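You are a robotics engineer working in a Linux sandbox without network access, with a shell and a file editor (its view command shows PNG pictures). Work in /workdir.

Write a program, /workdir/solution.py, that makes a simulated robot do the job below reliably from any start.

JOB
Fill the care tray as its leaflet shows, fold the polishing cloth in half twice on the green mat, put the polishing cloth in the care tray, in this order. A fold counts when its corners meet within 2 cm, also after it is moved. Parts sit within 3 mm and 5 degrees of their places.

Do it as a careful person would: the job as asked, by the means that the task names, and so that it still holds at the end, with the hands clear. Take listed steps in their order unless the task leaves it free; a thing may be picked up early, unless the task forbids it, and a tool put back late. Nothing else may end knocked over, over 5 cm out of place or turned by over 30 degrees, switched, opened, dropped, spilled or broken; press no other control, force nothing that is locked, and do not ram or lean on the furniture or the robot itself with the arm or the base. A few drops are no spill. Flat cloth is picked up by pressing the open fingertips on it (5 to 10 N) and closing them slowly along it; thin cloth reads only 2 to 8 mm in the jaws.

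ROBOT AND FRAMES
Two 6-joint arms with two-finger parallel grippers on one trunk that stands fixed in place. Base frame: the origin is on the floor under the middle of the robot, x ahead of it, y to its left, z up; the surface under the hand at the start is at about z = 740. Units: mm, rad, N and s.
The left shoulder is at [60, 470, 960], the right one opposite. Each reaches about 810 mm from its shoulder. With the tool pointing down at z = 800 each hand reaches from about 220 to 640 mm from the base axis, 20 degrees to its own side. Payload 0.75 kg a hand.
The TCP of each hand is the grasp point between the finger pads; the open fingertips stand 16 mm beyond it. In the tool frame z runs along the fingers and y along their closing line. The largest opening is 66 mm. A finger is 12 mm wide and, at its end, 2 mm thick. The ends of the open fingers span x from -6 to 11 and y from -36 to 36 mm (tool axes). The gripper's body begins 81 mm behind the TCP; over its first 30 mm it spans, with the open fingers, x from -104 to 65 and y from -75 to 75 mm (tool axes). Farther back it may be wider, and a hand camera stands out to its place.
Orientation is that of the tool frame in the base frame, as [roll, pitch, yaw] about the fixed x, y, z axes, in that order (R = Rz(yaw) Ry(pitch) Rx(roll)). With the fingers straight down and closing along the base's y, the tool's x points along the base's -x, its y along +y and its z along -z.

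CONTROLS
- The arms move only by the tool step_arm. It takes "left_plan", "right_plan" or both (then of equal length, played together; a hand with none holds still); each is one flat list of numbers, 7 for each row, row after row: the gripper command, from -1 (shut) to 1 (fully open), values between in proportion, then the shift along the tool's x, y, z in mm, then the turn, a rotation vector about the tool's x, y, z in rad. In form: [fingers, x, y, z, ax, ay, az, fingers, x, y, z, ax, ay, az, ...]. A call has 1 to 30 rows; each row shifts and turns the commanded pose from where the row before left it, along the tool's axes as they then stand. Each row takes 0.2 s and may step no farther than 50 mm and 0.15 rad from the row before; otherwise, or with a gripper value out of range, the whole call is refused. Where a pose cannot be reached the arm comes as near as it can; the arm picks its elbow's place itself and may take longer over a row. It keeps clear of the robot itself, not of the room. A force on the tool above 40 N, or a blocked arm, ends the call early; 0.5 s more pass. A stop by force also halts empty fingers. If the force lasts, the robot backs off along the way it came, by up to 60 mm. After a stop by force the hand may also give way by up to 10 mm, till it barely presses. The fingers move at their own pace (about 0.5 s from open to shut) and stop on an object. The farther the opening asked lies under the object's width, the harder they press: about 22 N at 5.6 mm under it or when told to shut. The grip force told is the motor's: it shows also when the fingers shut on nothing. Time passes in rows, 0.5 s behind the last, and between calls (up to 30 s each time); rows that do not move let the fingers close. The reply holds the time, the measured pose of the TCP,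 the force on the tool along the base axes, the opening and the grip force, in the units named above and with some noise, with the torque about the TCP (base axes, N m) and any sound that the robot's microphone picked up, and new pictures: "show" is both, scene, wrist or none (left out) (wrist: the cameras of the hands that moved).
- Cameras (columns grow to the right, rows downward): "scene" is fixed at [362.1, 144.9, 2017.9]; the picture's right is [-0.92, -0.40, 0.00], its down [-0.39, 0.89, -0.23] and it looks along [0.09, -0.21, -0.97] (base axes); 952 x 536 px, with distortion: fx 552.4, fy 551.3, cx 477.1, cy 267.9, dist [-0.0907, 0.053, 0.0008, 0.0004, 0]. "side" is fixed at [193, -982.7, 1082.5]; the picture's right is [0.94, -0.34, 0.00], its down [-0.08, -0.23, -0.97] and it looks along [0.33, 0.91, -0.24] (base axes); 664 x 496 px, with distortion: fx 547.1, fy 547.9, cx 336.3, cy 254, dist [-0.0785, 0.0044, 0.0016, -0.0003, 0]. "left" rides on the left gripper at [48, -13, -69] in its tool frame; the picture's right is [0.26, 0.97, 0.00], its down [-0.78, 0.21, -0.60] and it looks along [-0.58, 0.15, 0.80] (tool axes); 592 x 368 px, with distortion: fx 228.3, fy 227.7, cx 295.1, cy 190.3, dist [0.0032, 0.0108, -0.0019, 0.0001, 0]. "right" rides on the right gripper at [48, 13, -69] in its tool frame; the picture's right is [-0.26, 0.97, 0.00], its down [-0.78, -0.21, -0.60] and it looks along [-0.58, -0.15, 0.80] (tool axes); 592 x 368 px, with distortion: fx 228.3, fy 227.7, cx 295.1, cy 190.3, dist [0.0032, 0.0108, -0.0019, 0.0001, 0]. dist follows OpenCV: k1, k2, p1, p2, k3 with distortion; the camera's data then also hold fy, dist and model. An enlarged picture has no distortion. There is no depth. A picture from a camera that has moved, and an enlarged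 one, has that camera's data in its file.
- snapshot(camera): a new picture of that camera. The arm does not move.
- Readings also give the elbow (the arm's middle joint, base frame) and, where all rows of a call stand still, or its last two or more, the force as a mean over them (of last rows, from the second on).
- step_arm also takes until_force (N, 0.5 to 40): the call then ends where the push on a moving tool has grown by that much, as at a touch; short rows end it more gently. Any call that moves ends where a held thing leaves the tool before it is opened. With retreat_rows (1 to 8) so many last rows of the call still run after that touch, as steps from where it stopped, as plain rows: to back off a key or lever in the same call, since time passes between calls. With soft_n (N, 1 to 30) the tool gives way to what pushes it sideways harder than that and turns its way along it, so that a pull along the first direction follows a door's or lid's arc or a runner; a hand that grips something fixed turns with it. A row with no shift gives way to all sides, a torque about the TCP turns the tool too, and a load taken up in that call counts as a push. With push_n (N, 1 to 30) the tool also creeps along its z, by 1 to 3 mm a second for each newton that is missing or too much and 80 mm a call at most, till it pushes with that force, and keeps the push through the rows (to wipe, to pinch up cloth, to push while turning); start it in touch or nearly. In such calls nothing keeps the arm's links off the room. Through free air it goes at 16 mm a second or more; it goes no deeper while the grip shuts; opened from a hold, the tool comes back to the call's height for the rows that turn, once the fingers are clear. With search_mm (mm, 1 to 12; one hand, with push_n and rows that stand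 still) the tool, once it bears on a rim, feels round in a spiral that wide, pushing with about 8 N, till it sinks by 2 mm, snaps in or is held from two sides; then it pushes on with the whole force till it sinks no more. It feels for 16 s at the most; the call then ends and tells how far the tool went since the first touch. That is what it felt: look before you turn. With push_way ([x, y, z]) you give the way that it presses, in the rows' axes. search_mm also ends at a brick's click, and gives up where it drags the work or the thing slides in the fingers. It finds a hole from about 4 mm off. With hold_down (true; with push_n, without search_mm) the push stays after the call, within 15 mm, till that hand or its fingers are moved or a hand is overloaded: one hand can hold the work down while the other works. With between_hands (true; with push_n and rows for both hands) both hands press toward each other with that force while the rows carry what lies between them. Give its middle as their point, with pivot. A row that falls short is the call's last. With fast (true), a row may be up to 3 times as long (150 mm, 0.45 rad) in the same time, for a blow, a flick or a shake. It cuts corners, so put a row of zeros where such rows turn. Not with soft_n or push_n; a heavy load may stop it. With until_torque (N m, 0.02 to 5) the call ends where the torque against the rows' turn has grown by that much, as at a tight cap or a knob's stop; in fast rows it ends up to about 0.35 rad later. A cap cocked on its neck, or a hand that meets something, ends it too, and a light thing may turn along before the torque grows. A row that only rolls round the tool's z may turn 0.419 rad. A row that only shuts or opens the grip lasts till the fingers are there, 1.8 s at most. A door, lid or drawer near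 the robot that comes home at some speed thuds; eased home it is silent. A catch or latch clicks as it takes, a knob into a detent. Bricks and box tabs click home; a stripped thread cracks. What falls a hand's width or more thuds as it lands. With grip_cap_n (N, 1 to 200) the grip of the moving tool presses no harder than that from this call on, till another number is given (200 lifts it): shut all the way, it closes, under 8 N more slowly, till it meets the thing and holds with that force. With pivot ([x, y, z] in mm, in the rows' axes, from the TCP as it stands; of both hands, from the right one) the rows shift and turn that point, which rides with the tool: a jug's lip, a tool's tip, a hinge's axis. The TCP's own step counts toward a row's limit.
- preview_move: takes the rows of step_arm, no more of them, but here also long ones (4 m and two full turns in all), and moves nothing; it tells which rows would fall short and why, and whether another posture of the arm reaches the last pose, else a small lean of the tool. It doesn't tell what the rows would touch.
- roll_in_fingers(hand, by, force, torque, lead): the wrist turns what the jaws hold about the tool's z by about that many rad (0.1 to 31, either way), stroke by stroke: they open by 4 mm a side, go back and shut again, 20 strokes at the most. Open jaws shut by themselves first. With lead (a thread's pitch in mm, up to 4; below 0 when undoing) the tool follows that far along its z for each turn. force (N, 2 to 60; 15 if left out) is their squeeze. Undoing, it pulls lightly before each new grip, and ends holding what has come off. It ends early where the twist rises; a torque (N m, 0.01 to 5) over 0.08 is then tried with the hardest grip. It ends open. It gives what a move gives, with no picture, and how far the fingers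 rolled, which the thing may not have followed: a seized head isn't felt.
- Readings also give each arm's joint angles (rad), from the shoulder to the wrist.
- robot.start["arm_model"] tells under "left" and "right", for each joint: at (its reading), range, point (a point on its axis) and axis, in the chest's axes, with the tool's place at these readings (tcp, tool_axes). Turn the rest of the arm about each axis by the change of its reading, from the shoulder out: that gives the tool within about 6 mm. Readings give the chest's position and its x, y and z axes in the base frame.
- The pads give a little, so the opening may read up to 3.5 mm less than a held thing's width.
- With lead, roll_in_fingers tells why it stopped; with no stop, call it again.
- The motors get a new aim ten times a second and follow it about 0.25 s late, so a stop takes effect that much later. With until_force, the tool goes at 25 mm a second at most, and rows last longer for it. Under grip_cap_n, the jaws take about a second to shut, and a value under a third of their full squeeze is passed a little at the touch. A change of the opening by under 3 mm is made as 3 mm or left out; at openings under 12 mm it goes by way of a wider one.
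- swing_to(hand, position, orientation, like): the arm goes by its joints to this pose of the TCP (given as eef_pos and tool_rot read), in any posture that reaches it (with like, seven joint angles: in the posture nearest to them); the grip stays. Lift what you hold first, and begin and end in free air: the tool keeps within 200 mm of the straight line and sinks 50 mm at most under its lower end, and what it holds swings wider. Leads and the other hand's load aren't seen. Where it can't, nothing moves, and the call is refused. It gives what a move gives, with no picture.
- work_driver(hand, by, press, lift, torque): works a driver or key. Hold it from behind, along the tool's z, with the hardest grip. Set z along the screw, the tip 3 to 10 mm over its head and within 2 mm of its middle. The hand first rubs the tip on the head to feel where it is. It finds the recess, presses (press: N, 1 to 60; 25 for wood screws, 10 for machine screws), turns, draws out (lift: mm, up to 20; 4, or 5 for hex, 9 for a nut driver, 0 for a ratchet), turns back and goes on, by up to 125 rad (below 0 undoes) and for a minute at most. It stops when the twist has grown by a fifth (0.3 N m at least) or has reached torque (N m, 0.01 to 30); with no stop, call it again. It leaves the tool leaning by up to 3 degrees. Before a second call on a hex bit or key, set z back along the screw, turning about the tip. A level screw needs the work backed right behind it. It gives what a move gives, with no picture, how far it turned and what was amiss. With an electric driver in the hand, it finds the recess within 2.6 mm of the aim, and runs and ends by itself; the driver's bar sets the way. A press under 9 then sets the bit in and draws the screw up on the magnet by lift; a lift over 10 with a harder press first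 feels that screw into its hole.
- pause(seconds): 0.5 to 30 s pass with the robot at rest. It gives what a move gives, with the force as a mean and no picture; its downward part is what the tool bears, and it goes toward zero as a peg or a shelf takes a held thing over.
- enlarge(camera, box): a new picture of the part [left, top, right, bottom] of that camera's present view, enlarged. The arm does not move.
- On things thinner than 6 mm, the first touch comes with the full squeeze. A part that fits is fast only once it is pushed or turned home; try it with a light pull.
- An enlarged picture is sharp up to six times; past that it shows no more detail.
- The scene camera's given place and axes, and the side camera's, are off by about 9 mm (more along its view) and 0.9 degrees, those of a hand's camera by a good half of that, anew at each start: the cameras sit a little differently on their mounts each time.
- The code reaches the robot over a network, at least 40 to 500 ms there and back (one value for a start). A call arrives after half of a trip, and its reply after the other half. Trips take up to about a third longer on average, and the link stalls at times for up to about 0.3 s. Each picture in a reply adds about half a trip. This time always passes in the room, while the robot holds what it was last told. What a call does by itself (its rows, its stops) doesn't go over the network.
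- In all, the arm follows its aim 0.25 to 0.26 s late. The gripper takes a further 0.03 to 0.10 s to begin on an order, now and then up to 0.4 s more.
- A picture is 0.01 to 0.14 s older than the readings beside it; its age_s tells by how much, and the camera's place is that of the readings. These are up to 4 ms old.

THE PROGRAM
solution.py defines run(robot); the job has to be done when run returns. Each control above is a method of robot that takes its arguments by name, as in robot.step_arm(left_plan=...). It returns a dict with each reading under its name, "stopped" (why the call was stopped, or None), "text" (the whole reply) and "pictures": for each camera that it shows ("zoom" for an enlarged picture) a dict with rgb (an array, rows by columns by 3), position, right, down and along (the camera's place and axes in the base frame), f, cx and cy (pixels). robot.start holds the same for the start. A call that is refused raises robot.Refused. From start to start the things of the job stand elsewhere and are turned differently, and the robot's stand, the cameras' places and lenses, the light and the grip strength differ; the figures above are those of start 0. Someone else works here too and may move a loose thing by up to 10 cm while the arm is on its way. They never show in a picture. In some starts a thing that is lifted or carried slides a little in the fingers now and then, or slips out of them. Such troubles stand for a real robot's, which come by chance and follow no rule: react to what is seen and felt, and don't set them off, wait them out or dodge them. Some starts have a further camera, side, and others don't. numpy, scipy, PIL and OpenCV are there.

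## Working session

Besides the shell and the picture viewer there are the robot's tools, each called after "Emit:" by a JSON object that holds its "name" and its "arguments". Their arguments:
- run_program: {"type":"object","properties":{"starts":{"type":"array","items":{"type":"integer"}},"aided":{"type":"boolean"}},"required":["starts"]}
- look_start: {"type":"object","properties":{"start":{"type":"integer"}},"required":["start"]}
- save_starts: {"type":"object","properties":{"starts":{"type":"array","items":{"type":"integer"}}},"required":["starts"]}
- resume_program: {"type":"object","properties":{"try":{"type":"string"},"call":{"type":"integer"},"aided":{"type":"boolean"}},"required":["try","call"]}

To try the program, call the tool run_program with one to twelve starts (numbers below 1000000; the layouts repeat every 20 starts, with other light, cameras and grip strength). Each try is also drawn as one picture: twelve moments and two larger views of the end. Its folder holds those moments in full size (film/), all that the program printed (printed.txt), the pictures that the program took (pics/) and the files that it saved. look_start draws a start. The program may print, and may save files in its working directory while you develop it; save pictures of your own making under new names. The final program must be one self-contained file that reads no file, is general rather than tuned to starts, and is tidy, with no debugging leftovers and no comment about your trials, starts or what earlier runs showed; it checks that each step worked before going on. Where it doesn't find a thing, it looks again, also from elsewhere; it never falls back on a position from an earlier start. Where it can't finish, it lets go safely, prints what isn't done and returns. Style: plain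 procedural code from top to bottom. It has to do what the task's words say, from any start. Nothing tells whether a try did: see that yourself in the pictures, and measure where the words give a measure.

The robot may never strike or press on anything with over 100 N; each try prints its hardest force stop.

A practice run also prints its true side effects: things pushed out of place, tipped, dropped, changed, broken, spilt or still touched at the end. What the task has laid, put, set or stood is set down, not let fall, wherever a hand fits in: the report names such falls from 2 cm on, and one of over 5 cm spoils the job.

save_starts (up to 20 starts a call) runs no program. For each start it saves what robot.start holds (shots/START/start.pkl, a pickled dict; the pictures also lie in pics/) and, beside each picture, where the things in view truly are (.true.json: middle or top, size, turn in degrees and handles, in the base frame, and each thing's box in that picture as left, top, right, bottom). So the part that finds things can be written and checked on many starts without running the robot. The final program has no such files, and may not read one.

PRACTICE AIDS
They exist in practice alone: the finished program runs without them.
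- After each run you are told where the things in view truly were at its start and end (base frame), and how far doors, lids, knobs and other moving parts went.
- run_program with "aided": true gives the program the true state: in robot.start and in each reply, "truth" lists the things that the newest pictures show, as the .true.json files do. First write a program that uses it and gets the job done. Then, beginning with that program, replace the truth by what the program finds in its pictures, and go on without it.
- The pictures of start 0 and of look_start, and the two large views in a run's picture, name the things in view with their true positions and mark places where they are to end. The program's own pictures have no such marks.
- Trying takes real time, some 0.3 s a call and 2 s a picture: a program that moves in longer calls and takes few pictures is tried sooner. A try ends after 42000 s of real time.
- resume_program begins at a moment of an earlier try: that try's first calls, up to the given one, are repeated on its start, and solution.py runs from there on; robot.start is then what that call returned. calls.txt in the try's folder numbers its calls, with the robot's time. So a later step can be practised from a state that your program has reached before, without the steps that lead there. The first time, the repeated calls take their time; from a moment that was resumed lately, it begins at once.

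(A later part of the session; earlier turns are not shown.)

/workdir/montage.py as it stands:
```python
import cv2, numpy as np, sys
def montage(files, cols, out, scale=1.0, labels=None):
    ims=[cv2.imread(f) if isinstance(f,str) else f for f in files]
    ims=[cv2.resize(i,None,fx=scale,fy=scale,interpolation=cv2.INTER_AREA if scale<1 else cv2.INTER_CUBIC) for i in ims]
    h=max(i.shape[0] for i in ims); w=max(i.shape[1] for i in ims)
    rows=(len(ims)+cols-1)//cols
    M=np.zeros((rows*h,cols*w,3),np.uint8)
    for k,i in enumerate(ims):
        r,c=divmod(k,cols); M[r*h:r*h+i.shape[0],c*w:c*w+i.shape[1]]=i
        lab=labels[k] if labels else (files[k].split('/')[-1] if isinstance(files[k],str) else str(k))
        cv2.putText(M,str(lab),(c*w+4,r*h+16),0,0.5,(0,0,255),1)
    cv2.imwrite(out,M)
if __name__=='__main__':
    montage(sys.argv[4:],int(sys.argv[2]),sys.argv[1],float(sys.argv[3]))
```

```bash
cd /workdir && cat s2_eye.py s3_survey.py
```

```text
# ---------------------------------------------------------------- cameras

def make_view(picture, name):
    """A picture with its lens, in log colours. Its pose has the axes right, down and along."""
    axes = squared_up(np.array([picture["right"], picture["down"], picture["along"]]).T)
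    rgb = np.ascontiguousarray(picture["rgb"][:, :, :3])
    log = np.log(cv2.GaussianBlur(rgb.astype(np.float32), (0, 0), 0.7) + 12)
    red, green, blue = np.moveaxis(log, -1, 0)
    return SimpleNamespace(
        name=name, told=frame(picture["position"], axes), pose=None, joints=None,
        focal=np.array([picture["f"], picture.get("fy", picture["f"])]), centre=np.array([picture["cx"], picture["cy"]]),
        dist=np.array(picture.get("dist", np.zeros(5)), float), rgb=rgb, hidden=np.zeros(rgb.shape[:2], bool),
        log=log, likeness={}, tint=np.stack([0.6 * green, red - green, blue - green], -1))


def project(view, points):
    local = (np.asarray(points, float) - view.pose[:3, 3]) @ view.pose[:3, :3]
    x, y = np.moveaxis(local[..., :2] / np.maximum(local[..., 2:], 1e-3), -1, 0)
    k1, k2, p1, p2, k3 = view.dist
    r = np.minimum(x * x + y * y, 4)
    stretch = 1 + r * (k1 + r * (k2 + r * k3))
    bent = [x * stretch + 2 * p1 * x * y + p2 * (r + 2 * x * x), y * stretch + 2 * p2 * x * y + p1 * (r + 2 * y * y)]
    return np.stack(bent, -1) * view.focal + view.centre


def sample(image, pixels):
    """The image's values at these pixels; NaN outside it."""
    flat = np.clip(pixels, -9, 9999).astype(np.float32).reshape(-1, 2)
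    padded = np.resize(flat, (len(flat) // 1000 + 1, 1000, 2))
    values = cv2.remap(image.astype(np.float32, copy=False), padded, None, cv2.INTER_LINEAR,
                       borderMode=cv2.BORDER_CONSTANT, borderValue=(np.nan,) * 4)
    return values.reshape((-1,) + image.shape[2:])[:len(flat)].reshape(pixels.shape[:-1] + image.shape[2:])


def hide(view, points, margin=2):
    """Mark the pixels that a convex body with these corners covers."""
    local = (points - view.pose[:3, 3]) @ view.pose[:3, :3]
    near, far = points[local[:, 2] < 5], points[local[:, 2] >= 5]
    if len(far) < 3:
        return
    share = (local[local[:, 2] >= 5, 2] - 5)[:, None] / (local[local[:, 2] >= 5, 2][:, None] - local[local[:, 2] < 5, 2])
    cut = (far[:, None] + share[..., None] * (near - far[:, None])).reshape(-1, 3)
    outline = cv2.convexHull(np.clip(project(view, np.vstack([far, cut])), -2e4, 2e4).round().astype(np.int32))
    mask = cv2.fillConvexPoly(np.zeros(view.hidden.shape, np.uint8), outline, 1)
    view.hidden |= cv2.dilate(mask, np.ones((2 * margin + 1,) * 2, np.uint8)) > 0


def finger_blocks(gap):
    """The corners of the convex pieces of both fingers, in the tip frame."""
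    levels = [(0, -5, 5, 0, 2), (-43, -22, 15, 4.5, 23), (-52, -26, 21, 5, 27), (-64, -30, 24, 6, 27), (-97, -25, 15, 8, 27)]
    rings = [np.array([(x, gap / 2 + y, z) for x in level[:2] for y in level[2:]]) for z, *level in levels]
    return [np.vstack(pair) * [1, side, 1] for side in (1, -1) for pair in zip(rings, rings[1:])]


def place_view(w, view):
    if view.name == "scene":
        view.pose = nudged(view.told, w.state[SCENE])
    else:
        view.pose = true_pose(w, view.name, view.joints) @ w.arms[view.name].lens


def loosen(w, hand, kept):
    """Keep only this share of the arm's passing error, which the model of its joints leaves out."""
    slack = np.arange(UNKNOWNS)[ARM[hand]][18:]
    w.state[slack] *= kept
    w.spread[slack] *= kept
    w.spread[:, slack] *= kept
    w.spread[slack, slack] += (1 - kept ** 2) * SLACK_SPREAD ** 2


def look(w, name, around=None):
    """A new picture from that camera; enlarged on the points `around`, if given."""
    if around is None:
        view = make_view(call(w, "snapshot", camera=name)["pictures"][name], name)
    else:
        whole = w.lenses[name]
        whole.joints = None
        place_view(w, whole)
        pixels, size = project(whole, around), np.array(whole.rgb.shape[1::-1])
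        half = size / 2 * np.clip((np.ptp(pixels, axis=0) / size).max(), 1 / 6, 0.9)
        middle = np.clip((pixels.min(0) + pixels.max(0)) / 2, half, size - half)
        box = [float(value) for value in np.r_[middle - half, middle + half]]
        view = make_view(call(w, "enlarge", camera=name, box=box)["pictures"]["zoom"], name)
    if name == "scene":
        place_view(w, view)
        return view
    arm, view.joints = w.arms[name], read_joints(w, name)
    pose = chain(arm, view.joints)[0]
    if arm.last_look is not None:
        travel = difference(pose, arm.last_look)
        loosen(w, name, np.exp(-np.linalg.norm(travel[:3]) / 150 - np.linalg.norm(travel[3:]) - 0.01))
    arm.last_look = pose
    place_view(w, view)
    for block in finger_blocks(w.reading[name + "_finger_gap"]):
        hide(view, carry(view.pose @ np.linalg.inv(arm.lens), block), int(2 + view.focal[0] / 200))
    return view


# ---------------------------------------------------------------- edges
# An outline is an array of rows: a point on an edge, the way along the edge, the way inward.

def straight(start, end, inward, count):
    start, end = np.array(start, float), np.array(end, float)
    points = start + (end - start) * ((np.arange(count) + 1) / (count + 1))[:, None]
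    return np.stack(np.broadcast_arrays(points, unit(end - start), np.array(inward, float)), 1)


def oblong(middle, half, count):
    corners = np.array(middle, float) + np.array([(1, 1, 0), (-1, 1, 0), (-1, -1, 0), (1, -1, 0)]) * [*half, 0]
    return np.vstack([straight(a, b, np.cross(UP, unit(b - a)), count) for a, b in zip(corners, np.roll(corners, -1, 0))])


def ring(middle, radius, count):
    outward = np.array([heading(angle) for angle in np.arange(count) * 2 * np.pi / count])
    return np.stack([middle + radius * outward, np.cross(UP, outward), -outward], 1)


def carry_outline(pose, outline):
    return outline @ pose[:3, :3].T + np.array([1, 0, 0])[:, None] * pose[:3, 3]


def find_edges(view, shade, outline, reach, least):
    """Search across an outline for the largest rise of `shade` toward its inside.

    A shade of several channels is searched for the largest change. Returns the pixels found,
    the normals there, and which rows were found and which could be seen at all."""
    points = outline[:, 0]
    pixels = project(view, points)
    along = unit(project(view, points + 0.1 * outline[:, 1]) - pixels)
    normals = along[:, ::-1] * [-1, 1]
    normals *= np.sign(((project(view, points + 0.1 * outline[:, 2]) - pixels) * normals).sum(1))[:, None]
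    width = 4 + int(min(reach, 16) / 4)
    offsets = np.arange(-int(2 * reach) - width, int(2 * reach) + width + 1) / 2
    line = pixels[:, None] + offsets[:, None] * normals[:, None]
    masked = np.where(view.hidden.reshape(view.hidden.shape + (1,) * (shade.ndim - 2)), np.float32(np.nan), shade)
    profile = sum(sample(masked, line + k * along[:, None]) for k in (-1, 0, 1)) / 3
    taps = np.arange(-width, width + 1)
    kernel = taps * np.exp(-2.0 * (taps / width) ** 2)
    rise = np.lib.stride_tricks.sliding_window_view(profile, len(kernel), axis=1) @ (kernel / kernel[taps > 0].sum())
    rise = np.nan_to_num(np.linalg.norm(rise, axis=2) if rise.ndim == 3 else rise, nan=-9)
    rows, best = np.arange(len(points)), np.clip(rise.argmax(1), 1, rise.shape[1] - 2)
    before, peak, after = (rise[rows, best + k] for k in (-1, 0, 1))
    visible = (rise[:, rise.shape[1] // 2] > -9) & ((points - view.pose[:3, 3]) @ view.pose[:3, 2] > 20)
    found = (peak > least) & (peak >= np.maximum(before, after)) & (np.minimum(before, after) > -9)
    across = offsets[best + width] + 0.25 * (before - after) / np.minimum(before - 2 * peak + after, -1e-9) * found
    return pixels + across[:, None] * normals, normals, found, visible


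def edge_slopes(view, points, normals):
    """How many pixels an edge moves across itself for each mm that its point moves."""
    pixels = project(view, points)
    return np.stack([((project(view, points + 0.1 * axis) - pixels) * normals).sum(1) for axis in np.eye(3)], 1) * 10


def twist_slopes(slopes, points, origin):
    return np.hstack([slopes, np.cross(points - origin, slopes)])


def robust_step(slopes, misses, scale, stiffness, offset):
    """One Gauss-Newton step that gives little weight to large misses, and the new stiffness."""
    weights = 1 / (1 + (misses / scale) ** 2) ** 2 / max(scale, 0.8) ** 2
    stiffer = stiffness + slopes.T @ (slopes * weights[:, None])
    return np.linalg.solve(stiffer, slopes.T @ (weights * misses) - stiffness @ offset), stiffer


def reaches(first):
    """Search widths in pixels, shrinking from the first one."""
    return [first * 0.6 ** k for k in range(12) if first * 0.6 ** k > 3] + [3, 2]


# ---------------------------------------------------------------- calibration on mat and tray

def bench_z(w):
    return w.state[2]


def mat_pose(w):
    return frame(w.state[:3], turn(UP * w.state[3]))


def tray_pose(w):
    return frame([*w.state[4:6], bench_z(w)], turn(UP * w.state[6]))


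def hole_pose(w, name):
    """The pose of that part when it sits in its hole."""
    return tray_pose(w) @ frame((*PARTS[name]["hole"], INSERT_TOP - HOLE_DEPTH))


def hole_outline(name):
    part = PARTS[name]
    middle = np.array([*part["hole"], INSERT_TOP])
    if "box" in part:
        return oblong(middle, np.add(part["box"], CLEARANCE), 6)
    return ring(middle, part["width"] / 2 + CLEARANCE, 12 + round(part["width"] / 2))


def rim_outline(eye):
    """Where the tray's red walls end, for a camera at `eye` in the tray's frame."""
    foot, top = (oblong(UP * height, TRAY_HALF, 30) for height in (0, TRAY_TOP))
    inner = oblong(UP * TRAY_TOP, np.subtract(TRAY_HALF, TRAY_WALL), 30) * [[1], [1], [-1]]
    facing = ((eye - top[:, 0]) * top[:, 2]).sum(1) < 0
    return np.vstack([foot[facing], inner[facing], top[~facing]])


def landmark_edges(w, view, kind, reach):
    """The found edges of the mat, the tray's rim or its empty holes: points, pixels, normals, number in sight."""
    red, green, blue = np.moveaxis(view.log, -1, 0)
    if kind == "mat":
        outline = carry_outline(mat_pose(w), oblong(UP * MAT_TOP, MAT_HALF, 60))
        outline = outline[unit(view.pose[:3, 3] - outline[:, 0])[:, 2] > 0.42]
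        shade = np.where(red - blue > 0.25, np.float32(np.nan), green - 0.3 * red - 0.7 * blue)
    elif kind == "rim":
        outline = carry_outline(tray_pose(w), rim_outline(carry(np.linalg.inv(tray_pose(w)), view.pose[:3, 3])))
        shade = red - green
    else:
        outline = carry_outline(tray_pose(w), np.vstack([hole_outline(name) for name in PARTS if name not in w.seated]))
        shade = -(red + green) / 2
    pixels, normals, found, visible = find_edges(view, shade, outline, reach, 0.05)
    return outline[found, 0], pixels[found], normals[found], visible.sum()


def calibrate(w, view, kinds, reach):
    """Refine the unknowns on one picture. Keeps them as they were if its edges do not fit."""
    before, stiffness = w.state.copy(), np.linalg.inv(w.spread)
    for width in reaches(reach):
        edges = [landmark_edges(w, view, kind, width) for kind in kinds]
        local = [carry(np.linalg.inv(mat_pose(w) if kind == "mat" else tray_pose(w)), found[0])
                 for kind, found in zip(kinds, edges)]
        for scale in (width, width / 2, width / 3):
            rows, misses = [], []
            for kind, own, (_, pixels, normals, _) in zip(kinds, local, edges):
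                pose = mat_pose(w) if kind == "mat" else tray_pose(w)
                points = carry(pose, own)
                slopes, row = edge_slopes(view, points, normals), np.zeros((len(points), UNKNOWNS))
                row[:, [0, 1, 2, 3] if kind == "mat" else [4, 5, 2, 6]] = \
                    twist_slopes(slopes, points, pose[:3, 3])[:, [0, 1, 2, 5]]
                if view.name == "scene":
                    row[:, SCENE] = -twist_slopes(slopes, points, view.pose[:3, 3])
                else:
                    tip = (view.pose @ np.linalg.inv(w.arms[view.name].lens))[:3, 3]
                    row[:, ARM[view.name]] = -twist_slopes(slopes, points, tip) @ error_twists(w, view.name, view.joints)
                rows.append(row)
                misses.append(((pixels - project(view, points)) * normals).sum(1))
            misses = np.concatenate(misses)
            step, stiffer = robust_step(np.vstack(rows), misses, scale, stiffness, w.state - before)
            w.state = w.state + step
            place_view(w, view)
    good, visible = (np.abs(misses) < (1.6 if "rim" in kinds else 0.9)).sum(), sum(found[3] for found in edges)
    if good < 12 or good < 0.5 * visible:
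        w.state = before
        place_view(w, view)
        return False
    w.spread = np.linalg.inv(stiffer)
    w.parts.update({name: hole_pose(w, name) for name in w.seated})
    return True


def find_lens(w, hand):
    """Find where the hand's camera sits from the open fingertips, seen against a bright ground."""
    arm, outline = w.arms[hand], []
    for side in (1, -1):
        y = w.reading[hand + "_finger_gap"] / 2
        outline += [straight((5, y * side, 0), (-5, y * side, 0), (0, 0.3 * side, -1), 14),
                    straight((5, (y + 1.8) * side, 0), (7.6, (y + 7.6) * side, -13), (-1, 0, 0), 14),
                    straight((-5, y * side, 0), (-9.8, (y + 1.4) * side, -13), (0, side, 0), 14)]
    outline, told = np.vstack(outline), arm.lens
    view = look(w, hand, carry(true_pose(w, hand), [(x, y, 0) for x in (-22, 22) for y in (-50, 50)]))
    view.hidden[:] = False
    view.pose = told
    shade = np.exp(view.log[..., 0]) / -255
    shifts = np.mgrid[-12:13:1.5, -12:13:1.5, -12:13:1.5].reshape(3, -1).T
    inward = unit(np.cross(outline[:, 0] - told[:3, 3], outline[:, 1]))
    inward *= 1.2 * np.sign((inward * outline[:, 2]).sum(1))[:, None]
    contrast = np.nan_to_num(sample(shade, project(view, outline[:, 0] + inward - shifts[:, None]))
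                             - sample(shade, project(view, outline[:, 0] - inward - shifts[:, None])))
    view.pose = shifted(told, shifts[np.minimum(contrast, 0.3).sum(1).argmax()])
    stiffness = np.diag(1 / np.r_[[5.0] * 3, np.radians([0.35] * 3)] ** 2)
    for width in reaches(9):
        pixels, normals, found, _ = find_edges(view, shade, outline, width, 0.08)
        points, pixels, normals = outline[found, 0], pixels[found], normals[found]
        for scale in (width, width / 2):
            misses = ((pixels - project(view, points)) * normals).sum(1)
            slopes = -twist_slopes(edge_slopes(view, points, normals), points, view.pose[:3, 3])
            view.pose = nudged(view.pose, robust_step(slopes, misses, scale, stiffness, difference(view.pose, told))[0])
    if (np.abs(misses) < 1).sum() < 0.7 * len(outline):
        return False
    arm.lens = view.pose
    return True


# ---------------------------------------------------------------- finding the bench

def begin(robot):
    """Everything that the program knows: the arms, the cameras, and the unknowns with their spread."""
    start = robot.start
    w = SimpleNamespace(robot=robot, reading=start, arms={hand: make_arm(start, hand) for hand in HANDS},
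                        lenses={name: make_view(start["pictures"][name], name) for name in ("scene",) + HANDS},
                        state=np.zeros(UNKNOWNS), seated=[], parts={}, casts={}, misses=[])
    arm_spread = np.r_[np.radians([1.2, 1.0, 1.0, 2.0, 2.0, 2.0, 0.4, 0.4, 0.4]), [1.5] * 6, np.radians([0.5] * 3), SLACK_SPREAD]
    w.spread = np.diag(np.r_[40, 40, 2, 0.1, 40, 40, 0.1, [8] * 3, np.radians([0.8] * 3), arm_spread, arm_spread] ** 2)
    w.state[2] = BENCH_Z
    for hand in HANDS:
        w.arms[hand].lens = np.linalg.inv(read_pose(w, hand)) @ w.lenses[hand].told
    return w


def ground_grid(middle, half, step, height):
    """Points of a level grid: rows run along x, columns along y."""
    xs, ys = (np.arange(-half[k], half[k] + step / 2, step) + middle[k] for k in (0, 1))
    return np.stack(np.broadcast_arrays(xs[:, None], ys[None], float(height)), -1)


def colours_at(view, points):
    """Log colours at these points; NaN where they are hidden or out of the picture."""
    return sample(np.where(view.hidden[..., None], np.float32(np.nan), view.log), project(view, points))


def is_yellow(colours):
    red, green, blue = np.moveaxis(colours, -1, 0)
    return (green - blue > 0.42) & (np.abs(red - green - 0.1) < 0.2) & (green - blue > 2.2 * (red - green))


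def largest_patch(mask):
    labels, count = ndimage.label(mask)
    return labels == 1 + np.bincount(labels.ravel())[1:].argmax() if count else mask


def find_mat(w, view):
    grid = ground_grid((500, 0), (400, 700), 4, bench_z(w))
    colours = colours_at(view, grid)
    red, green, blue = np.moveaxis(ndimage.uniform_filter(np.nan_to_num(colours), (3, 3, 1)), -1, 0)
    patch = 2 * green - red - blue > 0.17
    patch = largest_patch(ndimage.binary_opening(ndimage.binary_closing(patch, iterations=2), iterations=5))
    if patch.sum() * 16 < 2.8 * np.prod(MAT_HALF):
        return False
    middle, _, angle = cv2.minAreaRect(grid[patch][:, :2].astype(np.float32))
    w.state[[0, 1, 3]] = *middle, wrap(np.radians(angle), np.pi / 2)
    found = calibrate(w, view, ["mat"], 8)
    learn_cast(w, view)
    return found


def find_tray(w, view):
    """Match the tray's red rim, tan insert and white bay."""
    step, best = 4, (0, None, None)
    grid = ground_grid((480, -250), (450, 650), step, bench_z(w) + INSERT_TOP)
    red, green, blue = np.moveaxis(np.nan_to_num(colours_at(view, grid)), -1, 0)
    seen = np.stack([red - green > 0.24, (red - blue > 0.25) & (red - green < 0.27) & (green - blue < 0.55),
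                     (np.abs(red - blue) < 0.22) & (green > np.median(green[green > 0]) + 0.5)], -1).astype(np.float32)
    local = ground_grid((0, 0), (200, 200), step, 0)
    for yaw in np.radians(np.arange(-180, 180, 5)):
        x, y, _ = np.moveaxis(local @ turn(UP * yaw), -1, 0)
        inset = np.minimum(TRAY_HALF[0] - np.abs(x), TRAY_HALF[1] - np.abs(y))
        zones = np.stack([(inset > -3) & (inset < 9), (inset > 9) & (x < -50), (inset > 14) & (x > -40)], -1)
        match = cv2.matchTemplate(seen, (zones / zones.sum((0, 1))).astype(np.float32), cv2.TM_CCORR)
        if match.max() > best[0]:
            best = match.max(), np.add(np.unravel_index(match.argmax(), match.shape), len(local) // 2), yaw
    if best[0] < 1.7:
        return False
    w.state[4:7] = *grid[tuple(best[1])][:2], best[2]
    w.spread[TRAY], w.spread[:, TRAY] = 0, 0
    return follow_tray(w, 8.0)


def follow_tray(w, doubt=3.0):
    """Fit the tray's rim in an enlarged picture, allowing for a shift of about that many mm."""
    w.spread[TRAY, TRAY] += np.diag([doubt, doubt, doubt / 130]) ** 2
    view = look(w, "scene", carry(tray_pose(w), oblong(UP * TRAY_TOP, np.add(TRAY_HALF, 25), 2)[:, 0]))
    return calibrate(w, view, ["rim"], (doubt + 3) * pixels_per_mm(view, tray_pose(w)[:3, 3]))


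def go_high(w, hand, goal, height=170.0, stride=40.0):
    """Go to a pose by way of free air above the things on the bench."""
    here, level = true_pose(w, hand), bench_z(w) + height
    path = [shifted(pose, UP * (level - pose[2, 3])) for pose in (here, goal) if pose[2, 3] < level - 5]
    return glide(w, {hand: path + [goal]}, stride)


def calibrate_arm(w, hand):
    """Look at the fingertips over the cloth, then at the mat and tray from several postures."""
    side, arm = SIDE[hand], w.arms[hand]

    def over_mat(x, y, height, yaw, lean, side_lean=0):
        axes = hand_axes(*np.radians([-side * yaw, lean, side * side_lean]))
        return frame(carry(mat_pose(w), (x, side * y, height)), axes)

    for x, y, lean in [(-80, 40, 12), (-60, 60, 22), (-110, 20, 25), (-90, 80, 30), (-100, 0, 35)]:
        if within_reach(w, hand, over_mat(x, y, 90, 35, lean)):
            go_high(w, hand, over_mat(x, y, 90, 35, lean))
            if find_lens(w, hand):
                break
    else:
        raise Stuck(f"the {hand} fingertips could not be made out")
    postures = [(-170, 90, 150, 0, 0), (-140, 40, 110, 50, 15), (-170, 110, 210, -20, 10, 10), (-110, 200, 150, 80, 0),
                (-190, 260, 170, 25, -5, -10), (-60, 300, 160, 120, -5), (-40, 200, 170, 35, 22), (-200, 330, 150, 55, 8),
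                (-150, 230, 150, -15, 0), (-10, 330, 190, 75, 5, -15)]
    fitted = 0
    for posture in postures:
        if within_reach(w, hand, over_mat(*posture)):
            go_high(w, hand, over_mat(*posture), 140)
            kinds = ["mat", "holes"] if hand == "right" and fitted >= 2 else ["mat"]
            view = look(w, hand)
            fitted += calibrate(w, view, kinds, [36, 14, 8, 5][min(fitted, 3)])
            if fitted == 2:
                learn_cast(w, view)
    if fitted < 4:
        raise Stuck(f"the {hand} camera could not make out the mat")


def survey(w):
    glide(w, {hand: [park_pose(w, hand)] for hand in HANDS}, 45, {hand: OPEN for hand in HANDS})
    for finder, thing in ((find_mat, "green mat"), (find_tray, "care tray")):
        for attempt in range(4):
            if finder(w, look(w, "scene")):
                break
            aside = np.array([-40.0, 40.0, 20.0]) * (attempt + 1)
            glide(w, {hand: [shifted(park_pose(w, hand), aside * [1, SIDE[hand], 1])] for hand in HANDS})
        else:
            raise Stuck(f"the {thing} was not found")
    for hand in HANDS:
        calibrate_arm(w, hand)
        go_high(w, hand, park_pose(w, hand))
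```

```bash
cd /workdir && cat s5_parts.py; cat build.sh nn.sh side.sh last.sh
```

```text
# ---------------------------------------------------------------- keeping clear

def solid(corners, step):
    """Points that fill a block whose 8 corners are ordered as a 2 x 2 x 2 array."""
    corners = np.reshape(corners, (2, 2, 2, 3)).astype(float)
    shares = [np.linspace(0, 1, 2 + int(np.linalg.norm(np.diff(corners, axis=k), axis=-1).max() / step)) for k in range(3)]
    return np.einsum("ia,jb,kc,abcd->ijkd", *[np.c_[1 - share, share] for share in shares], corners, optimize=True).reshape(-1, 3)


def hand_points(gap):
    body = [[(x, y, z) for x in xs for y in ys for z in zs] for xs, ys, zs in HAND_BODY]
    return np.vstack([solid(block, 7) for block in finger_blocks(gap)] + [solid(block, 12) for block in body])


def corners_of(name, pose):
    return carry(pose, np.vstack([corners for _, corners in pieces_of(name)]))


def moving_points(w, hand):
    """Points of the hand and of the part that it holds, in the tip frame."""
    arm, points = w.arms[hand], hand_points(max(w.arms[hand].gap, w.reading[hand + "_finger_gap"]))
    return np.vstack([points, corners_of(arm.holds, arm.held)]) if arm.holds else points


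def room_around(w, points, apart_from=None):
    """How near these points come to the bench, the tray or a known thing. Room below counts fourfold."""
    local = carry(np.linalg.inv(tray_pose(w)), points)
    beyond, height = (np.abs(local[:, :2]) - TRAY_HALF).max(1), local[:, 2]
    rim = np.maximum(np.abs(beyond + TRAY_WALL / 2) - TRAY_WALL / 2, height - TRAY_TOP)
    insert = np.maximum(np.maximum(beyond, local[:, 0] - INSERT_END), 4 * (height - INSERT_TOP))
    return min([rim.min(), insert.min(), 4 * height.min()] +
               [distance_to(name, pose, points).min() for name, pose in w.parts.items() if name != apart_from])


def roll_of(w, hand, pose):
    """How far the wrist is turned away from straight ahead."""
    return wrap(bearing(pose[:3, 1]) - np.pi / 2 - bearing(pose[:3, 3] - w.arms[hand].shoulder))


def way_between(w, hand, start, end):
    """Poses from start to end, with the wrist turning the way that its range allows."""
    yaws = [bearing(pose[:3, 3] - w.arms[hand].shoulder) + roll_of(w, hand, pose) for pose in (start, end)]
    first, last = (turn(-UP * yaw) @ pose[:3, :3] for yaw, pose in zip(yaws, (start, end)))
    return [frame(start[:3, 3] + share * (end[:3, 3] - start[:3, 3]),
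                  turn(UP * np.interp(share, (0, 1), yaws)) @ turn(share * turn_of(last @ first.T)) @ first)
            for share in np.linspace(0, 1, 25)]


def travel(w, hand, goal, stride=30.0):
    """Come down on a pose, by a way just high enough that the hand and its load pass over everything."""
    points, way = moving_points(w, hand), way_between(w, hand, true_pose(w, hand), shifted(goal, UP * 20))
    lows = [carry(pose, points)[:, 2].min() - bench_z(w) for pose in way]
    for level in range(22, 220, 10):
        lifted = [shifted(pose, UP * max(0, level - low)) for pose, low in zip(way, lows)]
        if all(room_around(w, carry(pose, points)) > 16 for pose in lifted):
            break
    glide(w, {hand: lifted + [goal]}, stride)


def park(w, hand):
    if np.linalg.norm(difference(park_pose(w, hand), true_pose(w, hand))[:3]) > 60:
        travel(w, hand, park_pose(w, hand), 45)


def rise(w, hand, height):
    """Go straight up till the tip is that far above the bench."""
    pose = true_pose(w, hand)
    if pose[2, 3] < bench_z(w) + height - 5:
        glide(w, {hand: [shifted(pose, UP * (bench_z(w) + height - pose[2, 3]))]}, 18)


# ---------------------------------------------------------------- choosing how to hold a part
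# A hold is the part's pose in the tip frame.

def like_places(name, pose, price=0.0):
    """This pose with the part turned about its height in every way that leaves it as it was."""
    return [(price, pose @ frame(0, turn(UP * angle))) for angle in ANY_TURN[::12 if "box" in PARTS[name] else 1]]


def standing_places(name, spot):
    """Ways to stand a part on this spot. A stick is best turned so that it faces both arms."""
    return [(8 * ("box" in PARTS[name]) * abs(wrap(yaw - np.pi / 4, np.pi / 2)), frame(spot, turn(UP * yaw))) for yaw in ANY_TURN]


def lying_places(w, hand, name, spot):
    """Ways to lay a part on this spot with its top toward that arm, which can then stand it up."""
    toward = bearing(w.arms[hand].shoulder - spot)
    return [(4 * abs(wrap(bearing(pose[:3, 2]) - toward)), pose @ frame(0, turn(UP * roll)))
            for pose in lying(name, spot) for roll in (0, np.pi) if abs(wrap(bearing(pose[:3, 2]) - toward)) < 0.7]


def width_in(name, held):
    shape = PARTS[name]
    if "box" in shape:
        return 2 * np.abs(held[1, :2]) @ shape["box"]
    return shape["width"]


def gripped(name, held):
    """The hold once the jaws have centred the part and set it square between them."""
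    angle = bearing(held[1, :2])
    angle -= wrap(angle, np.pi / 2) if "box" in PARTS[name] else 0
    pivot = carry(held, UP * -(held[:3, 3] @ held[:3, 2]))
    squaring = turn(np.cross(held[:3, :3] @ heading(angle), [0, 1, 0]))
    return frame(pivot * [1, 0, 1], squaring) @ frame(-pivot) @ held


def ways_to_hold(name, upright):
    """Holds with their prices. A lying part is held aslant, so that the hand can stand it up."""
    shape = PARTS[name]
    sides = [(side + off, 25 * abs(off)) for side in (0, np.pi / 2) for off in (0, -0.3, 0.3)] if "box" in shape else [(0, 0)]
    leans = (12, 0, 20, 28, 36, 44, -12, -24) if upright else (56, 48, 64, 76, 90, 104, 120, 132, -48, -56, -70, -90, -110, -130)
    for side, price in sides:
        for rank, height in enumerate(shape["grips"]):
            for lean in leans:
                axes = hand_axes(side, np.radians(lean))
                grip = frame(UP * height + (6 if upright else 2.5) * axes[:, 2], axes)
                yield price + 2 * rank + abs(abs(lean) - leans[0]) / 8 + 2 * (lean < 0), np.linalg.inv(grip)


def best_place(w, hand, name, held, places, opening):
    """Of these priced poses of a held part, the one that suits the hand best, and its whole price."""
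    options, best, points = [], (np.inf, None), hand_points(min(OPEN, width_in(name, held) + opening))
    for price, place in places:
        pose = place @ np.linalg.inv(held)
        if abs(pose[2, 1]) < 0.15 and pose[2, 2] < -0.2:
            spare = min(reach_to_spare(w, hand, shifted(pose, UP * lift)) for lift in (0, 90))
            if spare > 8:
                options.append((price + roll_of(w, hand, pose) ** 2 + max(0, 45 - spare) ** 2 / 200, place, pose))
    for price, place, pose in sorted(options, key=lambda option: option[0]):
        room = room_around(w, carry(pose, points), name) if price < best[0] else 0
        if room > 1.5:
            best = min(best, (price + max(0, 10 - room) ** 2 / 4, place), key=lambda pair: pair[0])
    return best


def choose_hold(w, hand, name, goals):
    """The price of bringing a part to one of these poses, the best hold, and the part's pose as turned for it."""
    best = (np.inf, None, None)
    for price, held in sorted(ways_to_hold(name, w.parts[name][2, 2] > 0.9), key=lambda way: way[0]):
        if price < best[0]:
            taking, place = best_place(w, hand, name, held, like_places(name, w.parts[name]), 16)
            if price + taking < best[0]:
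                putting = best_place(w, hand, name, gripped(name, held), goals, 9)[0]
                best = min(best, (price + taking + putting, held, place), key=lambda plan: plan[0])
    return best


# ---------------------------------------------------------------- finding the parts

def spots_around(w, middle, half, step):
    return [ground_under(w, point) for point in ground_grid(middle, half, step, 0).reshape(-1, 3)]


def look_at_spots(w, camera, spots, margin):
    return look(w, camera, np.vstack([np.add(spots, (x, y, z)) for x in (-margin, margin) for y in (-margin, margin) for z in (0, 90)]))


def guesses_at(w, name, spots, stances):
    in_stand = [w.parts["stand"] @ frame((0, y, 4)) for y in (-40, 40)] if "pen" in name and "stand" in w.parts else []
    return in_stand + [pose for spot in spots for stance in stances for pose in stance(name, spot)]


def hunt(w, name):
    """Look for a thing all over the bench, standing or fallen: from above, then through the hands' cameras."""
    stances, best = (standing,) if name == "stand" else (standing, lying), (0.0, None)
    last = w.parts[name][:3, 3] if name in w.parts else carry(mat_pose(w), (0, 300, 0))
    areas = [last] + sorted((carry(mat_pose(w), (x, y, 0)) for x in (-90, 190) for y in (-420, -140, 140, 420)),
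                            key=lambda area: np.linalg.norm(area - last))
    for area in areas:
        spots = spots_around(w, area, (100, 100), 100)
        found = search(w, look_at_spots(w, "scene", spots, 70), name, guesses_at(w, name, spots, stances), 60)
        best = max(best, found, key=lambda found: found[0])
        note('   hunt', name, area, round(found[0], 2), None if found[1] is None else found[1][:3, 2:].T.ravel())
        if best[0] > 0.62:
            return best[1]
    for area in areas[:5] if best[1] is None else [best[1][:3, 3]] + areas[:4]:
        hand = "left" if area[1] > 0 else "right"
        way = (area - w.arms[hand].shoulder) * [1, 1, 0]
        outlook = w.arms[hand].shoulder + unit(way) * np.clip(np.linalg.norm(way) - 90, 260, 530)
        travel(w, hand, frame([*outlook[:2], bench_z(w) + 190], hand_axes(bearing(way))), 45)
        view = look(w, hand)
        score, pose = search(w, view, name, guesses_at(w, name, spots_around(w, area, (120, 120), 60), stances), 35)
        note('   hunt', hand, name, area, round(score, 2), None if pose is None else pose[:3, 2:].T.ravel())
        park(w, hand)
        if score > 0.62:
            return pose
    if best[0] < 0.45:
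        raise Stuck(f"the {name} was not found")
    return best[1]


def find_parts(w):
    """Make sure of every part that is not in the tray or in a hand, where it was or else anew."""
    zone = spots_around(w, carry(mat_pose(w), (40, 330, 0)), (220, 165), 110)
    names = [name for name in PARTS if name not in w.seated and name not in [arm.holds for arm in w.arms.values()]]
    if "stand" not in w.parts:
        view, names = look_at_spots(w, "scene", zone, 50), ["stand"] + names
    elif names:
        view = look_at_spots(w, "scene", [w.parts[name][:3, 3] for name in names], 60)
    lost = []
    for name in names:
        if name in w.parts:
            score, pose = search(w, view, name, [w.parts[name]], 5)
        else:
            score, pose = search(w, view, name, guesses_at(w, name, [] if "pen" in name else zone, (standing,)), 10 if "pen" in name else 70)
        note('   seen', name, round(score, 2), '' if name not in w.parts or pose is None else (pose - w.parts[name])[:3, 3])
        if score > (0.36 if name in w.parts else 0.5):
            w.parts[name] = pose
        else:
            lost.append(name)
    for name in lost:
        w.parts[name] = hunt(w, name)


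def relay_spot(w, view, name):
    """A free, even place on the cloth or mat that both hands reach well."""
    best = (np.inf, None)
    for spot in carry(mat_pose(w), ground_grid((0, 0), np.subtract(MAT_HALF, 35), 10, 0)).reshape(-1, 3):
        price = max(np.linalg.norm(spot - arm.shoulder) for arm in w.arms.values()) + abs(spot[1]) / 4
        price += 1.2 * max(0, w.state[0] - MAT_HALF[0] + 70 - spot[0])
        if price < best[0]:
            yellow = is_yellow(colours_at(view, ring(spot + UP * MAT_TOP, PARTS[name]["width"] / 2 + 18, 12)[:, 0]))
            price += 8 * min(yellow.sum(), (~yellow).sum()) + 3 * max(0, 70 - room_around(w, spot[None] + UP * 30, name))
            best = min(best, (price, spot + UP * (CLOTH_TOP if yellow.mean() > 0.5 else MAT_TOP)), key=lambda pair: pair[0])
    return best[1]


def look_over(w):
    """With both hands out of the way, see where the tray and the parts are now."""
    for hand in HANDS:
        park(w, hand)
    before = tray_pose(w)
    if not follow_tray(w) and not any(find_tray(w, look(w, "scene")) for _ in range(2)):
        raise Stuck("the care tray was not found")
    note('   tray', difference(tray_pose(w), before)[[0, 1, 5]] * [1, 1, 57])
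    find_parts(w)


# ---------------------------------------------------------------- taking and setting down

def look_at_part(w, hand, name, pose, margin=14.0):
    return look(w, hand, np.vstack([corners_of(name, pose) + margin * heading(k * np.pi / 2) for k in range(4)]))


def best_fit(w, view, name, guesses, spread, reach):
    """Fit from one guess after the other, till a fit is good."""
    best = (guesses[0], 0.0)
    for guess in guesses:
        best = max(best, fit_part(w, view, name, guess, spread, reach), key=lambda fit: fit[1])
        if best[1] > 0.72:
            break
    return best


def take(w, hand, name, held):
    """Look at a part from close by, come down on it and grip it."""
    arm, pose = w.arms[hand], w.parts[name]
    grip = pose @ np.linalg.inv(held)
    arm.gap = min(OPEN, width_in(name, held) + 16)
    height = corners_of(name, pose)[:, 2].max() + 18 - grip[2, 3]
    outlook = shifted(grip, height * (UP - grip[:3, 2] * [1, 1, 0]))
    while room_around(w, carry(outlook, moving_points(w, hand))) < 10:
        outlook = shifted(outlook, UP * 10)
    travel(w, hand, outlook, 40)
    guesses = [pose] + [shifted(pose, 7 * heading(angle)) for angle in ANY_TURN[::4]]
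    pose, edges = best_fit(w, look_at_part(w, hand, name, pose), name, guesses, np.diag([4, 4, 1.2, 0.02, 0.02, 0.3]), 6)
    note(name, hand, 'moved', difference(pose, w.parts[name])[:3], round(edges, 2), 'lean', np.degrees(np.arccos(-grip[2, 2])).round(), 'yaw', np.degrees(bearing(grip[:3, 1]) - np.pi / 2).round(), 'spare', round(reach_to_spare(w, hand, grip)), 'room', round(room_around(w, carry(grip, moving_points(w, hand)), name), 1))
    if edges < 0.5:
        w.misses.append((name, middle_of(name, w.parts[name])))
        raise Setback(f"the {name} is not where it was")
    w.parts[name], grip = pose, pose @ np.linalg.inv(held)
    travel(w, hand, shifted(grip, UP * 14), 20)
    for attempt in range(3):
        glide(w, {hand: [grip]}, 6)
        miss = carry(np.linalg.inv(grip), true_pose(w, hand)[:3, 3])
        note('   miss', miss)
        if np.abs(miss).max() < 3.5 or attempt == 2:
            break
        glide(w, {hand: [shifted(grip, UP * 30), shifted(grip, UP * 14)]}, 8)
    opening, width = arm.gap, width_in(name, gripped(name, held))
    set_gap(w, {hand: np.r_[np.linspace(opening, width - 2, 5), 0, 0]})
    gap = w.reading[hand + "_finger_gap"]
    note('   shut', _state(w, [hand]))
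    if not width - 5 < gap < width + 3:
        set_gap(w, {hand: [opening] * 2})
        raise Setback(f"the {hand} hand did not get the {name}")
    arm.holds, arm.load, arm.held = name, gap, gripped(name, np.linalg.inv(true_pose(w, hand)) @ w.parts.pop(name))


def check_hold(w, hand, view=None):
    """See how the part sits in the fingers: it may have slid down or swung about the pads."""
    arm = w.arms[hand]
    view = view or look_at_part(w, hand, arm.holds, true_pose(w, hand) @ arm.held, 20)
    check_grip(w, hand)
    tip = view.pose @ np.linalg.inv(arm.lens)
    pads, guess = carry(tip, (0, 0, -8)), tip @ arm.held
    spread = np.c_[np.kron(np.eye(2), tip[:3, :3]) * [0.5, 0.5, 0.5, 0.015, 0.06, 0.02], np.r_[3 * UP, 0, 0, 0]]
    spread[:3] += np.cross(spread[3:].T, guess[:3, 3] - pads).T
    guesses = [frame(pads - UP * slide, turn(tip[:3, 1] * swing)) @ frame(-pads) @ guess
               for swing in (0, 0.13, -0.13, 0.26, -0.26) for slide in (0, 7, 14)]
    pose, edges = best_fit(w, view, arm.holds, guesses, spread, 4)
    note('   hold', (np.linalg.inv(tip) @ pose - arm.held)[:3, 3], 'tilt', np.degrees(np.cross(guess[:3, 2], pose[:3, 2]) @ tip[:3, :3]), round(edges, 2))
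    if edges > 0.4:
        arm.held = np.linalg.inv(tip) @ pose


def let_go(w, hand, opening):
    arm, gap = w.arms[hand], w.reading[hand + "_finger_gap"]
    w.parts[arm.holds], arm.holds = true_pose(w, hand) @ arm.held, None
    set_gap(w, {hand: np.minimum(OPEN, gap + np.array([-3, 0, 3, opening, opening]))})


def foot_of(w, hand):
    return true_pose(w, hand) @ w.arms[hand].held


def set_down(w, hand, places):
    """Set the held part down in one of these poses, a little firmly, so that it is not let fall."""
    arm, name = w.arms[hand], w.arms[hand].holds
    place = best_place(w, hand, name, arm.held, places, 9)[1]
    if place is None:
        place = foot_of(w, hand)
        place = shifted(place, places[0][1][:3, 3] - place[:3, 3] + UP * (place[2, 3] - corners_of(name, place)[:, 2].min()))

    def over(height):
        return shifted(place, UP * height) @ np.linalg.inv(arm.held)

    travel(w, hand, over(18))
    check_hold(w, hand)
    glide(w, {hand: [over(18), over(8)]}, 6)
    for depth in (2.5, 4, 6):
        touched = glide(w, {hand: [over(-depth)]}, 2.5, until_force=6)
        note('   down', touched, (foot_of(w, hand) - place)[:3, 3], np.degrees(np.cross(place[:3, 2], foot_of(w, hand)[:3, 2])), _state(w, [hand]))
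        if foot_of(w, hand)[2, 3] < place[2, 3] + depth - 2:
            break
    let_go(w, hand, min(26, 9 + room_around(w, carry(true_pose(w, hand), moving_points(w, hand)))))
    w.parts[name] = shifted(place, (w.parts[name] - place)[:3, 3] * [1, 1, 0])
    rise(w, hand, PARTS[name]["height"] + 25)


def look_at_hole(w, name):
    """From one picture, see how the part sits in the right hand and where exactly its hole is."""
    mouth = carry(hole_pose(w, name), UP * HOLE_DEPTH)
    view = look(w, "right", np.vstack([ring(mouth, 50, 8)[:, 0], true_pose(w, "right")[:3, 3]]))
    check_hold(w, "right", view)
    for other, place in [*w.parts.items(), (name, foot_of(w, "right"))]:
        for _, corners in pieces_of(other):
            hide(view, carry(place, corners), 3)
    w.spread[TRAY, TRAY] += np.diag([2.0, 2.0, 0.008]) ** 2
    before = hole_pose(w, name)[:3, 3] - true_pose(w, 'right')[:3, 3]
    found = calibrate(w, view, ["holes"], 7 * pixels_per_mm(view, mouth))
    note('   holes', found, hole_pose(w, name)[:3, 3] - true_pose(w, 'right')[:3, 3] - before)
    return found


def seat(w, name):
    """Put the part in the right hand into its hole. Returns whether it went in.

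    The hand tilts a little on its way down, so that all joints keep running and none sticks."""
    hand, arm = "right", w.arms["right"]
    place = best_place(w, hand, name, arm.held, like_places(name, hole_pose(w, name)), 9)[1]
    if place is None:
        return False
    spin, errors, allowance = np.linalg.inv(hole_pose(w, name)) @ place, [], np.zeros(3)
    tilts = [0.003 * heading(bearing(place[:3, 3] - arm.shoulder) + angle) for angle in ANY_TURN[3::6]]

    def over(height, tilt=np.zeros(3)):
        twist = np.r_[allowance + UP * (HOLE_DEPTH + height), tilt * max(height, -5)]
        return nudged(hole_pose(w, name) @ spin, twist) @ np.linalg.inv(arm.held)

    def miss():
        return (foot_of(w, hand) - hole_pose(w, name))[:3, 3]

    for attempt in range(8):
        camera_side = over(0)[:3, 0]
        for height in (22, 45):
            travel(w, hand, shifted(over(height), -(22 + (33 + height) * camera_side[2]) * camera_side * [1, 1, 0]))
            if look_at_hole(w, name):
                break
        else:
            raise Setback(f"the hole for the {name} is not where it was")
        joints = joints_for(w, hand, over(0), read_joints(w, hand))
        tilt = max(tilts, key=lambda tilt: np.abs(joints_for(w, hand, over(15, tilt), joints) - joints)[:5].min())
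        glide(w, {hand: [over(max(30, height), tilt), over(12, tilt)]}, 8)
        glide(w, {hand: [over(level, tilt) for level in (0, -5, -HOLE_DEPTH - 4)]}, 3, until_force=3.5)
        note('   went', miss(), w.reading['right_force'])
        if 3 < miss()[2] < HOLE_DEPTH - 3 or miss()[2] > HOLE_DEPTH + 3:
            glide(w, {hand: [shifted(true_pose(w, hand), -UP * (miss()[2] + 4))]}, 3, until_force=5)
            note('   more', miss(), w.reading['right_force'])
        if miss()[2] < 4:
            check_hold(w, hand)
        if miss()[2] < 4:
            let_go(w, hand, 9)
            w.seated.append(name)
            rise(w, hand, PARTS[name]["height"] + 25)
            return True
        errors.append((miss() - allowance) * [1, 1, 0])
        allowance = 0.25 * attempt * heading(2.4 * attempt) - np.sum(errors, axis=0) / (len(errors) + 1.5)
        glide(w, {hand: [shifted(true_pose(w, hand), UP * (HOLE_DEPTH + 22 - miss()[2]))]}, 7)
    return False


def stand_for_right(w, name, spot):
    """Stand a part on the spot. A fallen one may first have to be laid there the other way round."""
    for laying in (False, True):
        goals = {hand: lying_places(w, hand, name, spot) if laying else standing_places(name, spot) for hand in HANDS}
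        plans = {hand: choose_hold(w, hand, name, goals[hand]) for hand in HANDS}
        hand = min(HANDS, key=lambda hand: plans[hand][0])
        if plans[hand][1] is not None:
            _, held, w.parts[name] = plans[hand]
            take(w, hand, name, held)
            set_down(w, hand, goals[hand])
            if laying:
                raise Setback(f"the {name} had to be turned round")
            return
    raise Stuck(f"the {name} is out of reach")


def bring_to_tray(w, name):
    """Take a part with the right hand and seat it. One out of its reach is first stood on the mat for it."""
    look_over(w)
    spot, goals = relay_spot(w, look(w, "scene"), name), like_places(name, hole_pose(w, name))
    if w.arms["left"].holds:
        set_down(w, "left", standing_places(name, spot))
    elif not w.arms["right"].holds and (w.parts[name][2, 2] < 0.9 or choose_hold(w, "right", name, goals)[0] > 5):
        stand_for_right(w, name, spot)
    park(w, "left")
    if not w.arms["right"].holds:
        _, held, place = choose_hold(w, "right", name, goals)
        if held is None:
            raise Setback(f"the right hand has no hold on the {name}")
        w.parts[name] = place
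        take(w, "right", name, held)
    if not seat(w, name):
        set_down(w, "right", standing_places(name, spot))
        raise Setback(f"the {name} did not go into its hole")


def persist(w, what, step, *arguments, tries=8):
    """Repeat a step after each setback, that often at the most."""
    for attempt in range(tries):
        try:
            for hand in HANDS if attempt else ():
                rise(w, hand, 130)
            return step(w, *arguments)
        except Setback as setback:
            print(f"Trying again: {setback}")
            note('SETBACK', setback, len(w.robot.log))
    raise Stuck(f"{what} failed {tries} times")


#!/bin/bash
cd /workdir; cat s[0-8]_*.py "$@" devhook.py > solution.py; python3 -m py_compile solution.py
#!/bin/bash
# notes of the newest run (all its starts), filtered by an optional pattern
cd /workdir; n=$(ls runs | tail -1 | cut -d_ -f1); for d in runs/${2:-$n}_*; do echo "== $d"; grep -E "${1:-.}" $d/notes.txt | cut -c1-190; grep -E "Error|Stuck|Setback|not done" $d/printed.txt | cut -c1-160; done
#!/bin/bash
# montage of the side zooms (and last scene zoom) of the newest run
cd /workdir; d=$(ls -d runs/* | tail -1); python3 - "$d" "${1:-4}" <<'PY'
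import sys,pickle,cv2
from montage import montage
L=pickle.load(open(sys.argv[1]+'/log.pkl','rb'))
P=[(kw['camera'],cv2.imdecode(list(r['pictures'].values())[0]['png'],1)) for n,kw,r in L if n=='enlarge']
ims=[im for c,im in P[:-1] if c in('side','left')]+[P[-1][1]]
montage([cv2.resize(im,None,fx=300/im.shape[0],fy=300/im.shape[0],interpolation=cv2.INTER_AREA)[:,:430] if im.shape[1]<700 else cv2.resize(im[:,120:-120],None,fx=300/im.shape[0],fy=300/im.shape[0],interpolation=cv2.INTER_AREA) for im in ims],int(sys.argv[2]),'v/a.png')
PY
#!/bin/bash
# montage of the last N pictures of the newest run
cd /workdir; d=$(ls -d runs/* | tail -1); python3 - "$d" "${1:-12}" "${2:-3}" <<'PY'
import sys,glob,cv2
from montage import montage
fs=[f for f in sorted(glob.glob(sys.argv[1]+'/pics/*.png'),key=lambda f:int(f.split('/')[-1].split('_')[0])) if '/000_' not in f][-int(sys.argv[2]):]
import numpy as np
ims=[]
for f in fs:
    im=cv2.imread(f); s=min(520/im.shape[1],350/im.shape[0]); ims.append(cv2.resize(im,None,fx=s,fy=s,interpolation=cv2.INTER_AREA))
montage(ims,int(sys.argv[3]),'v/a.png')
PY
```

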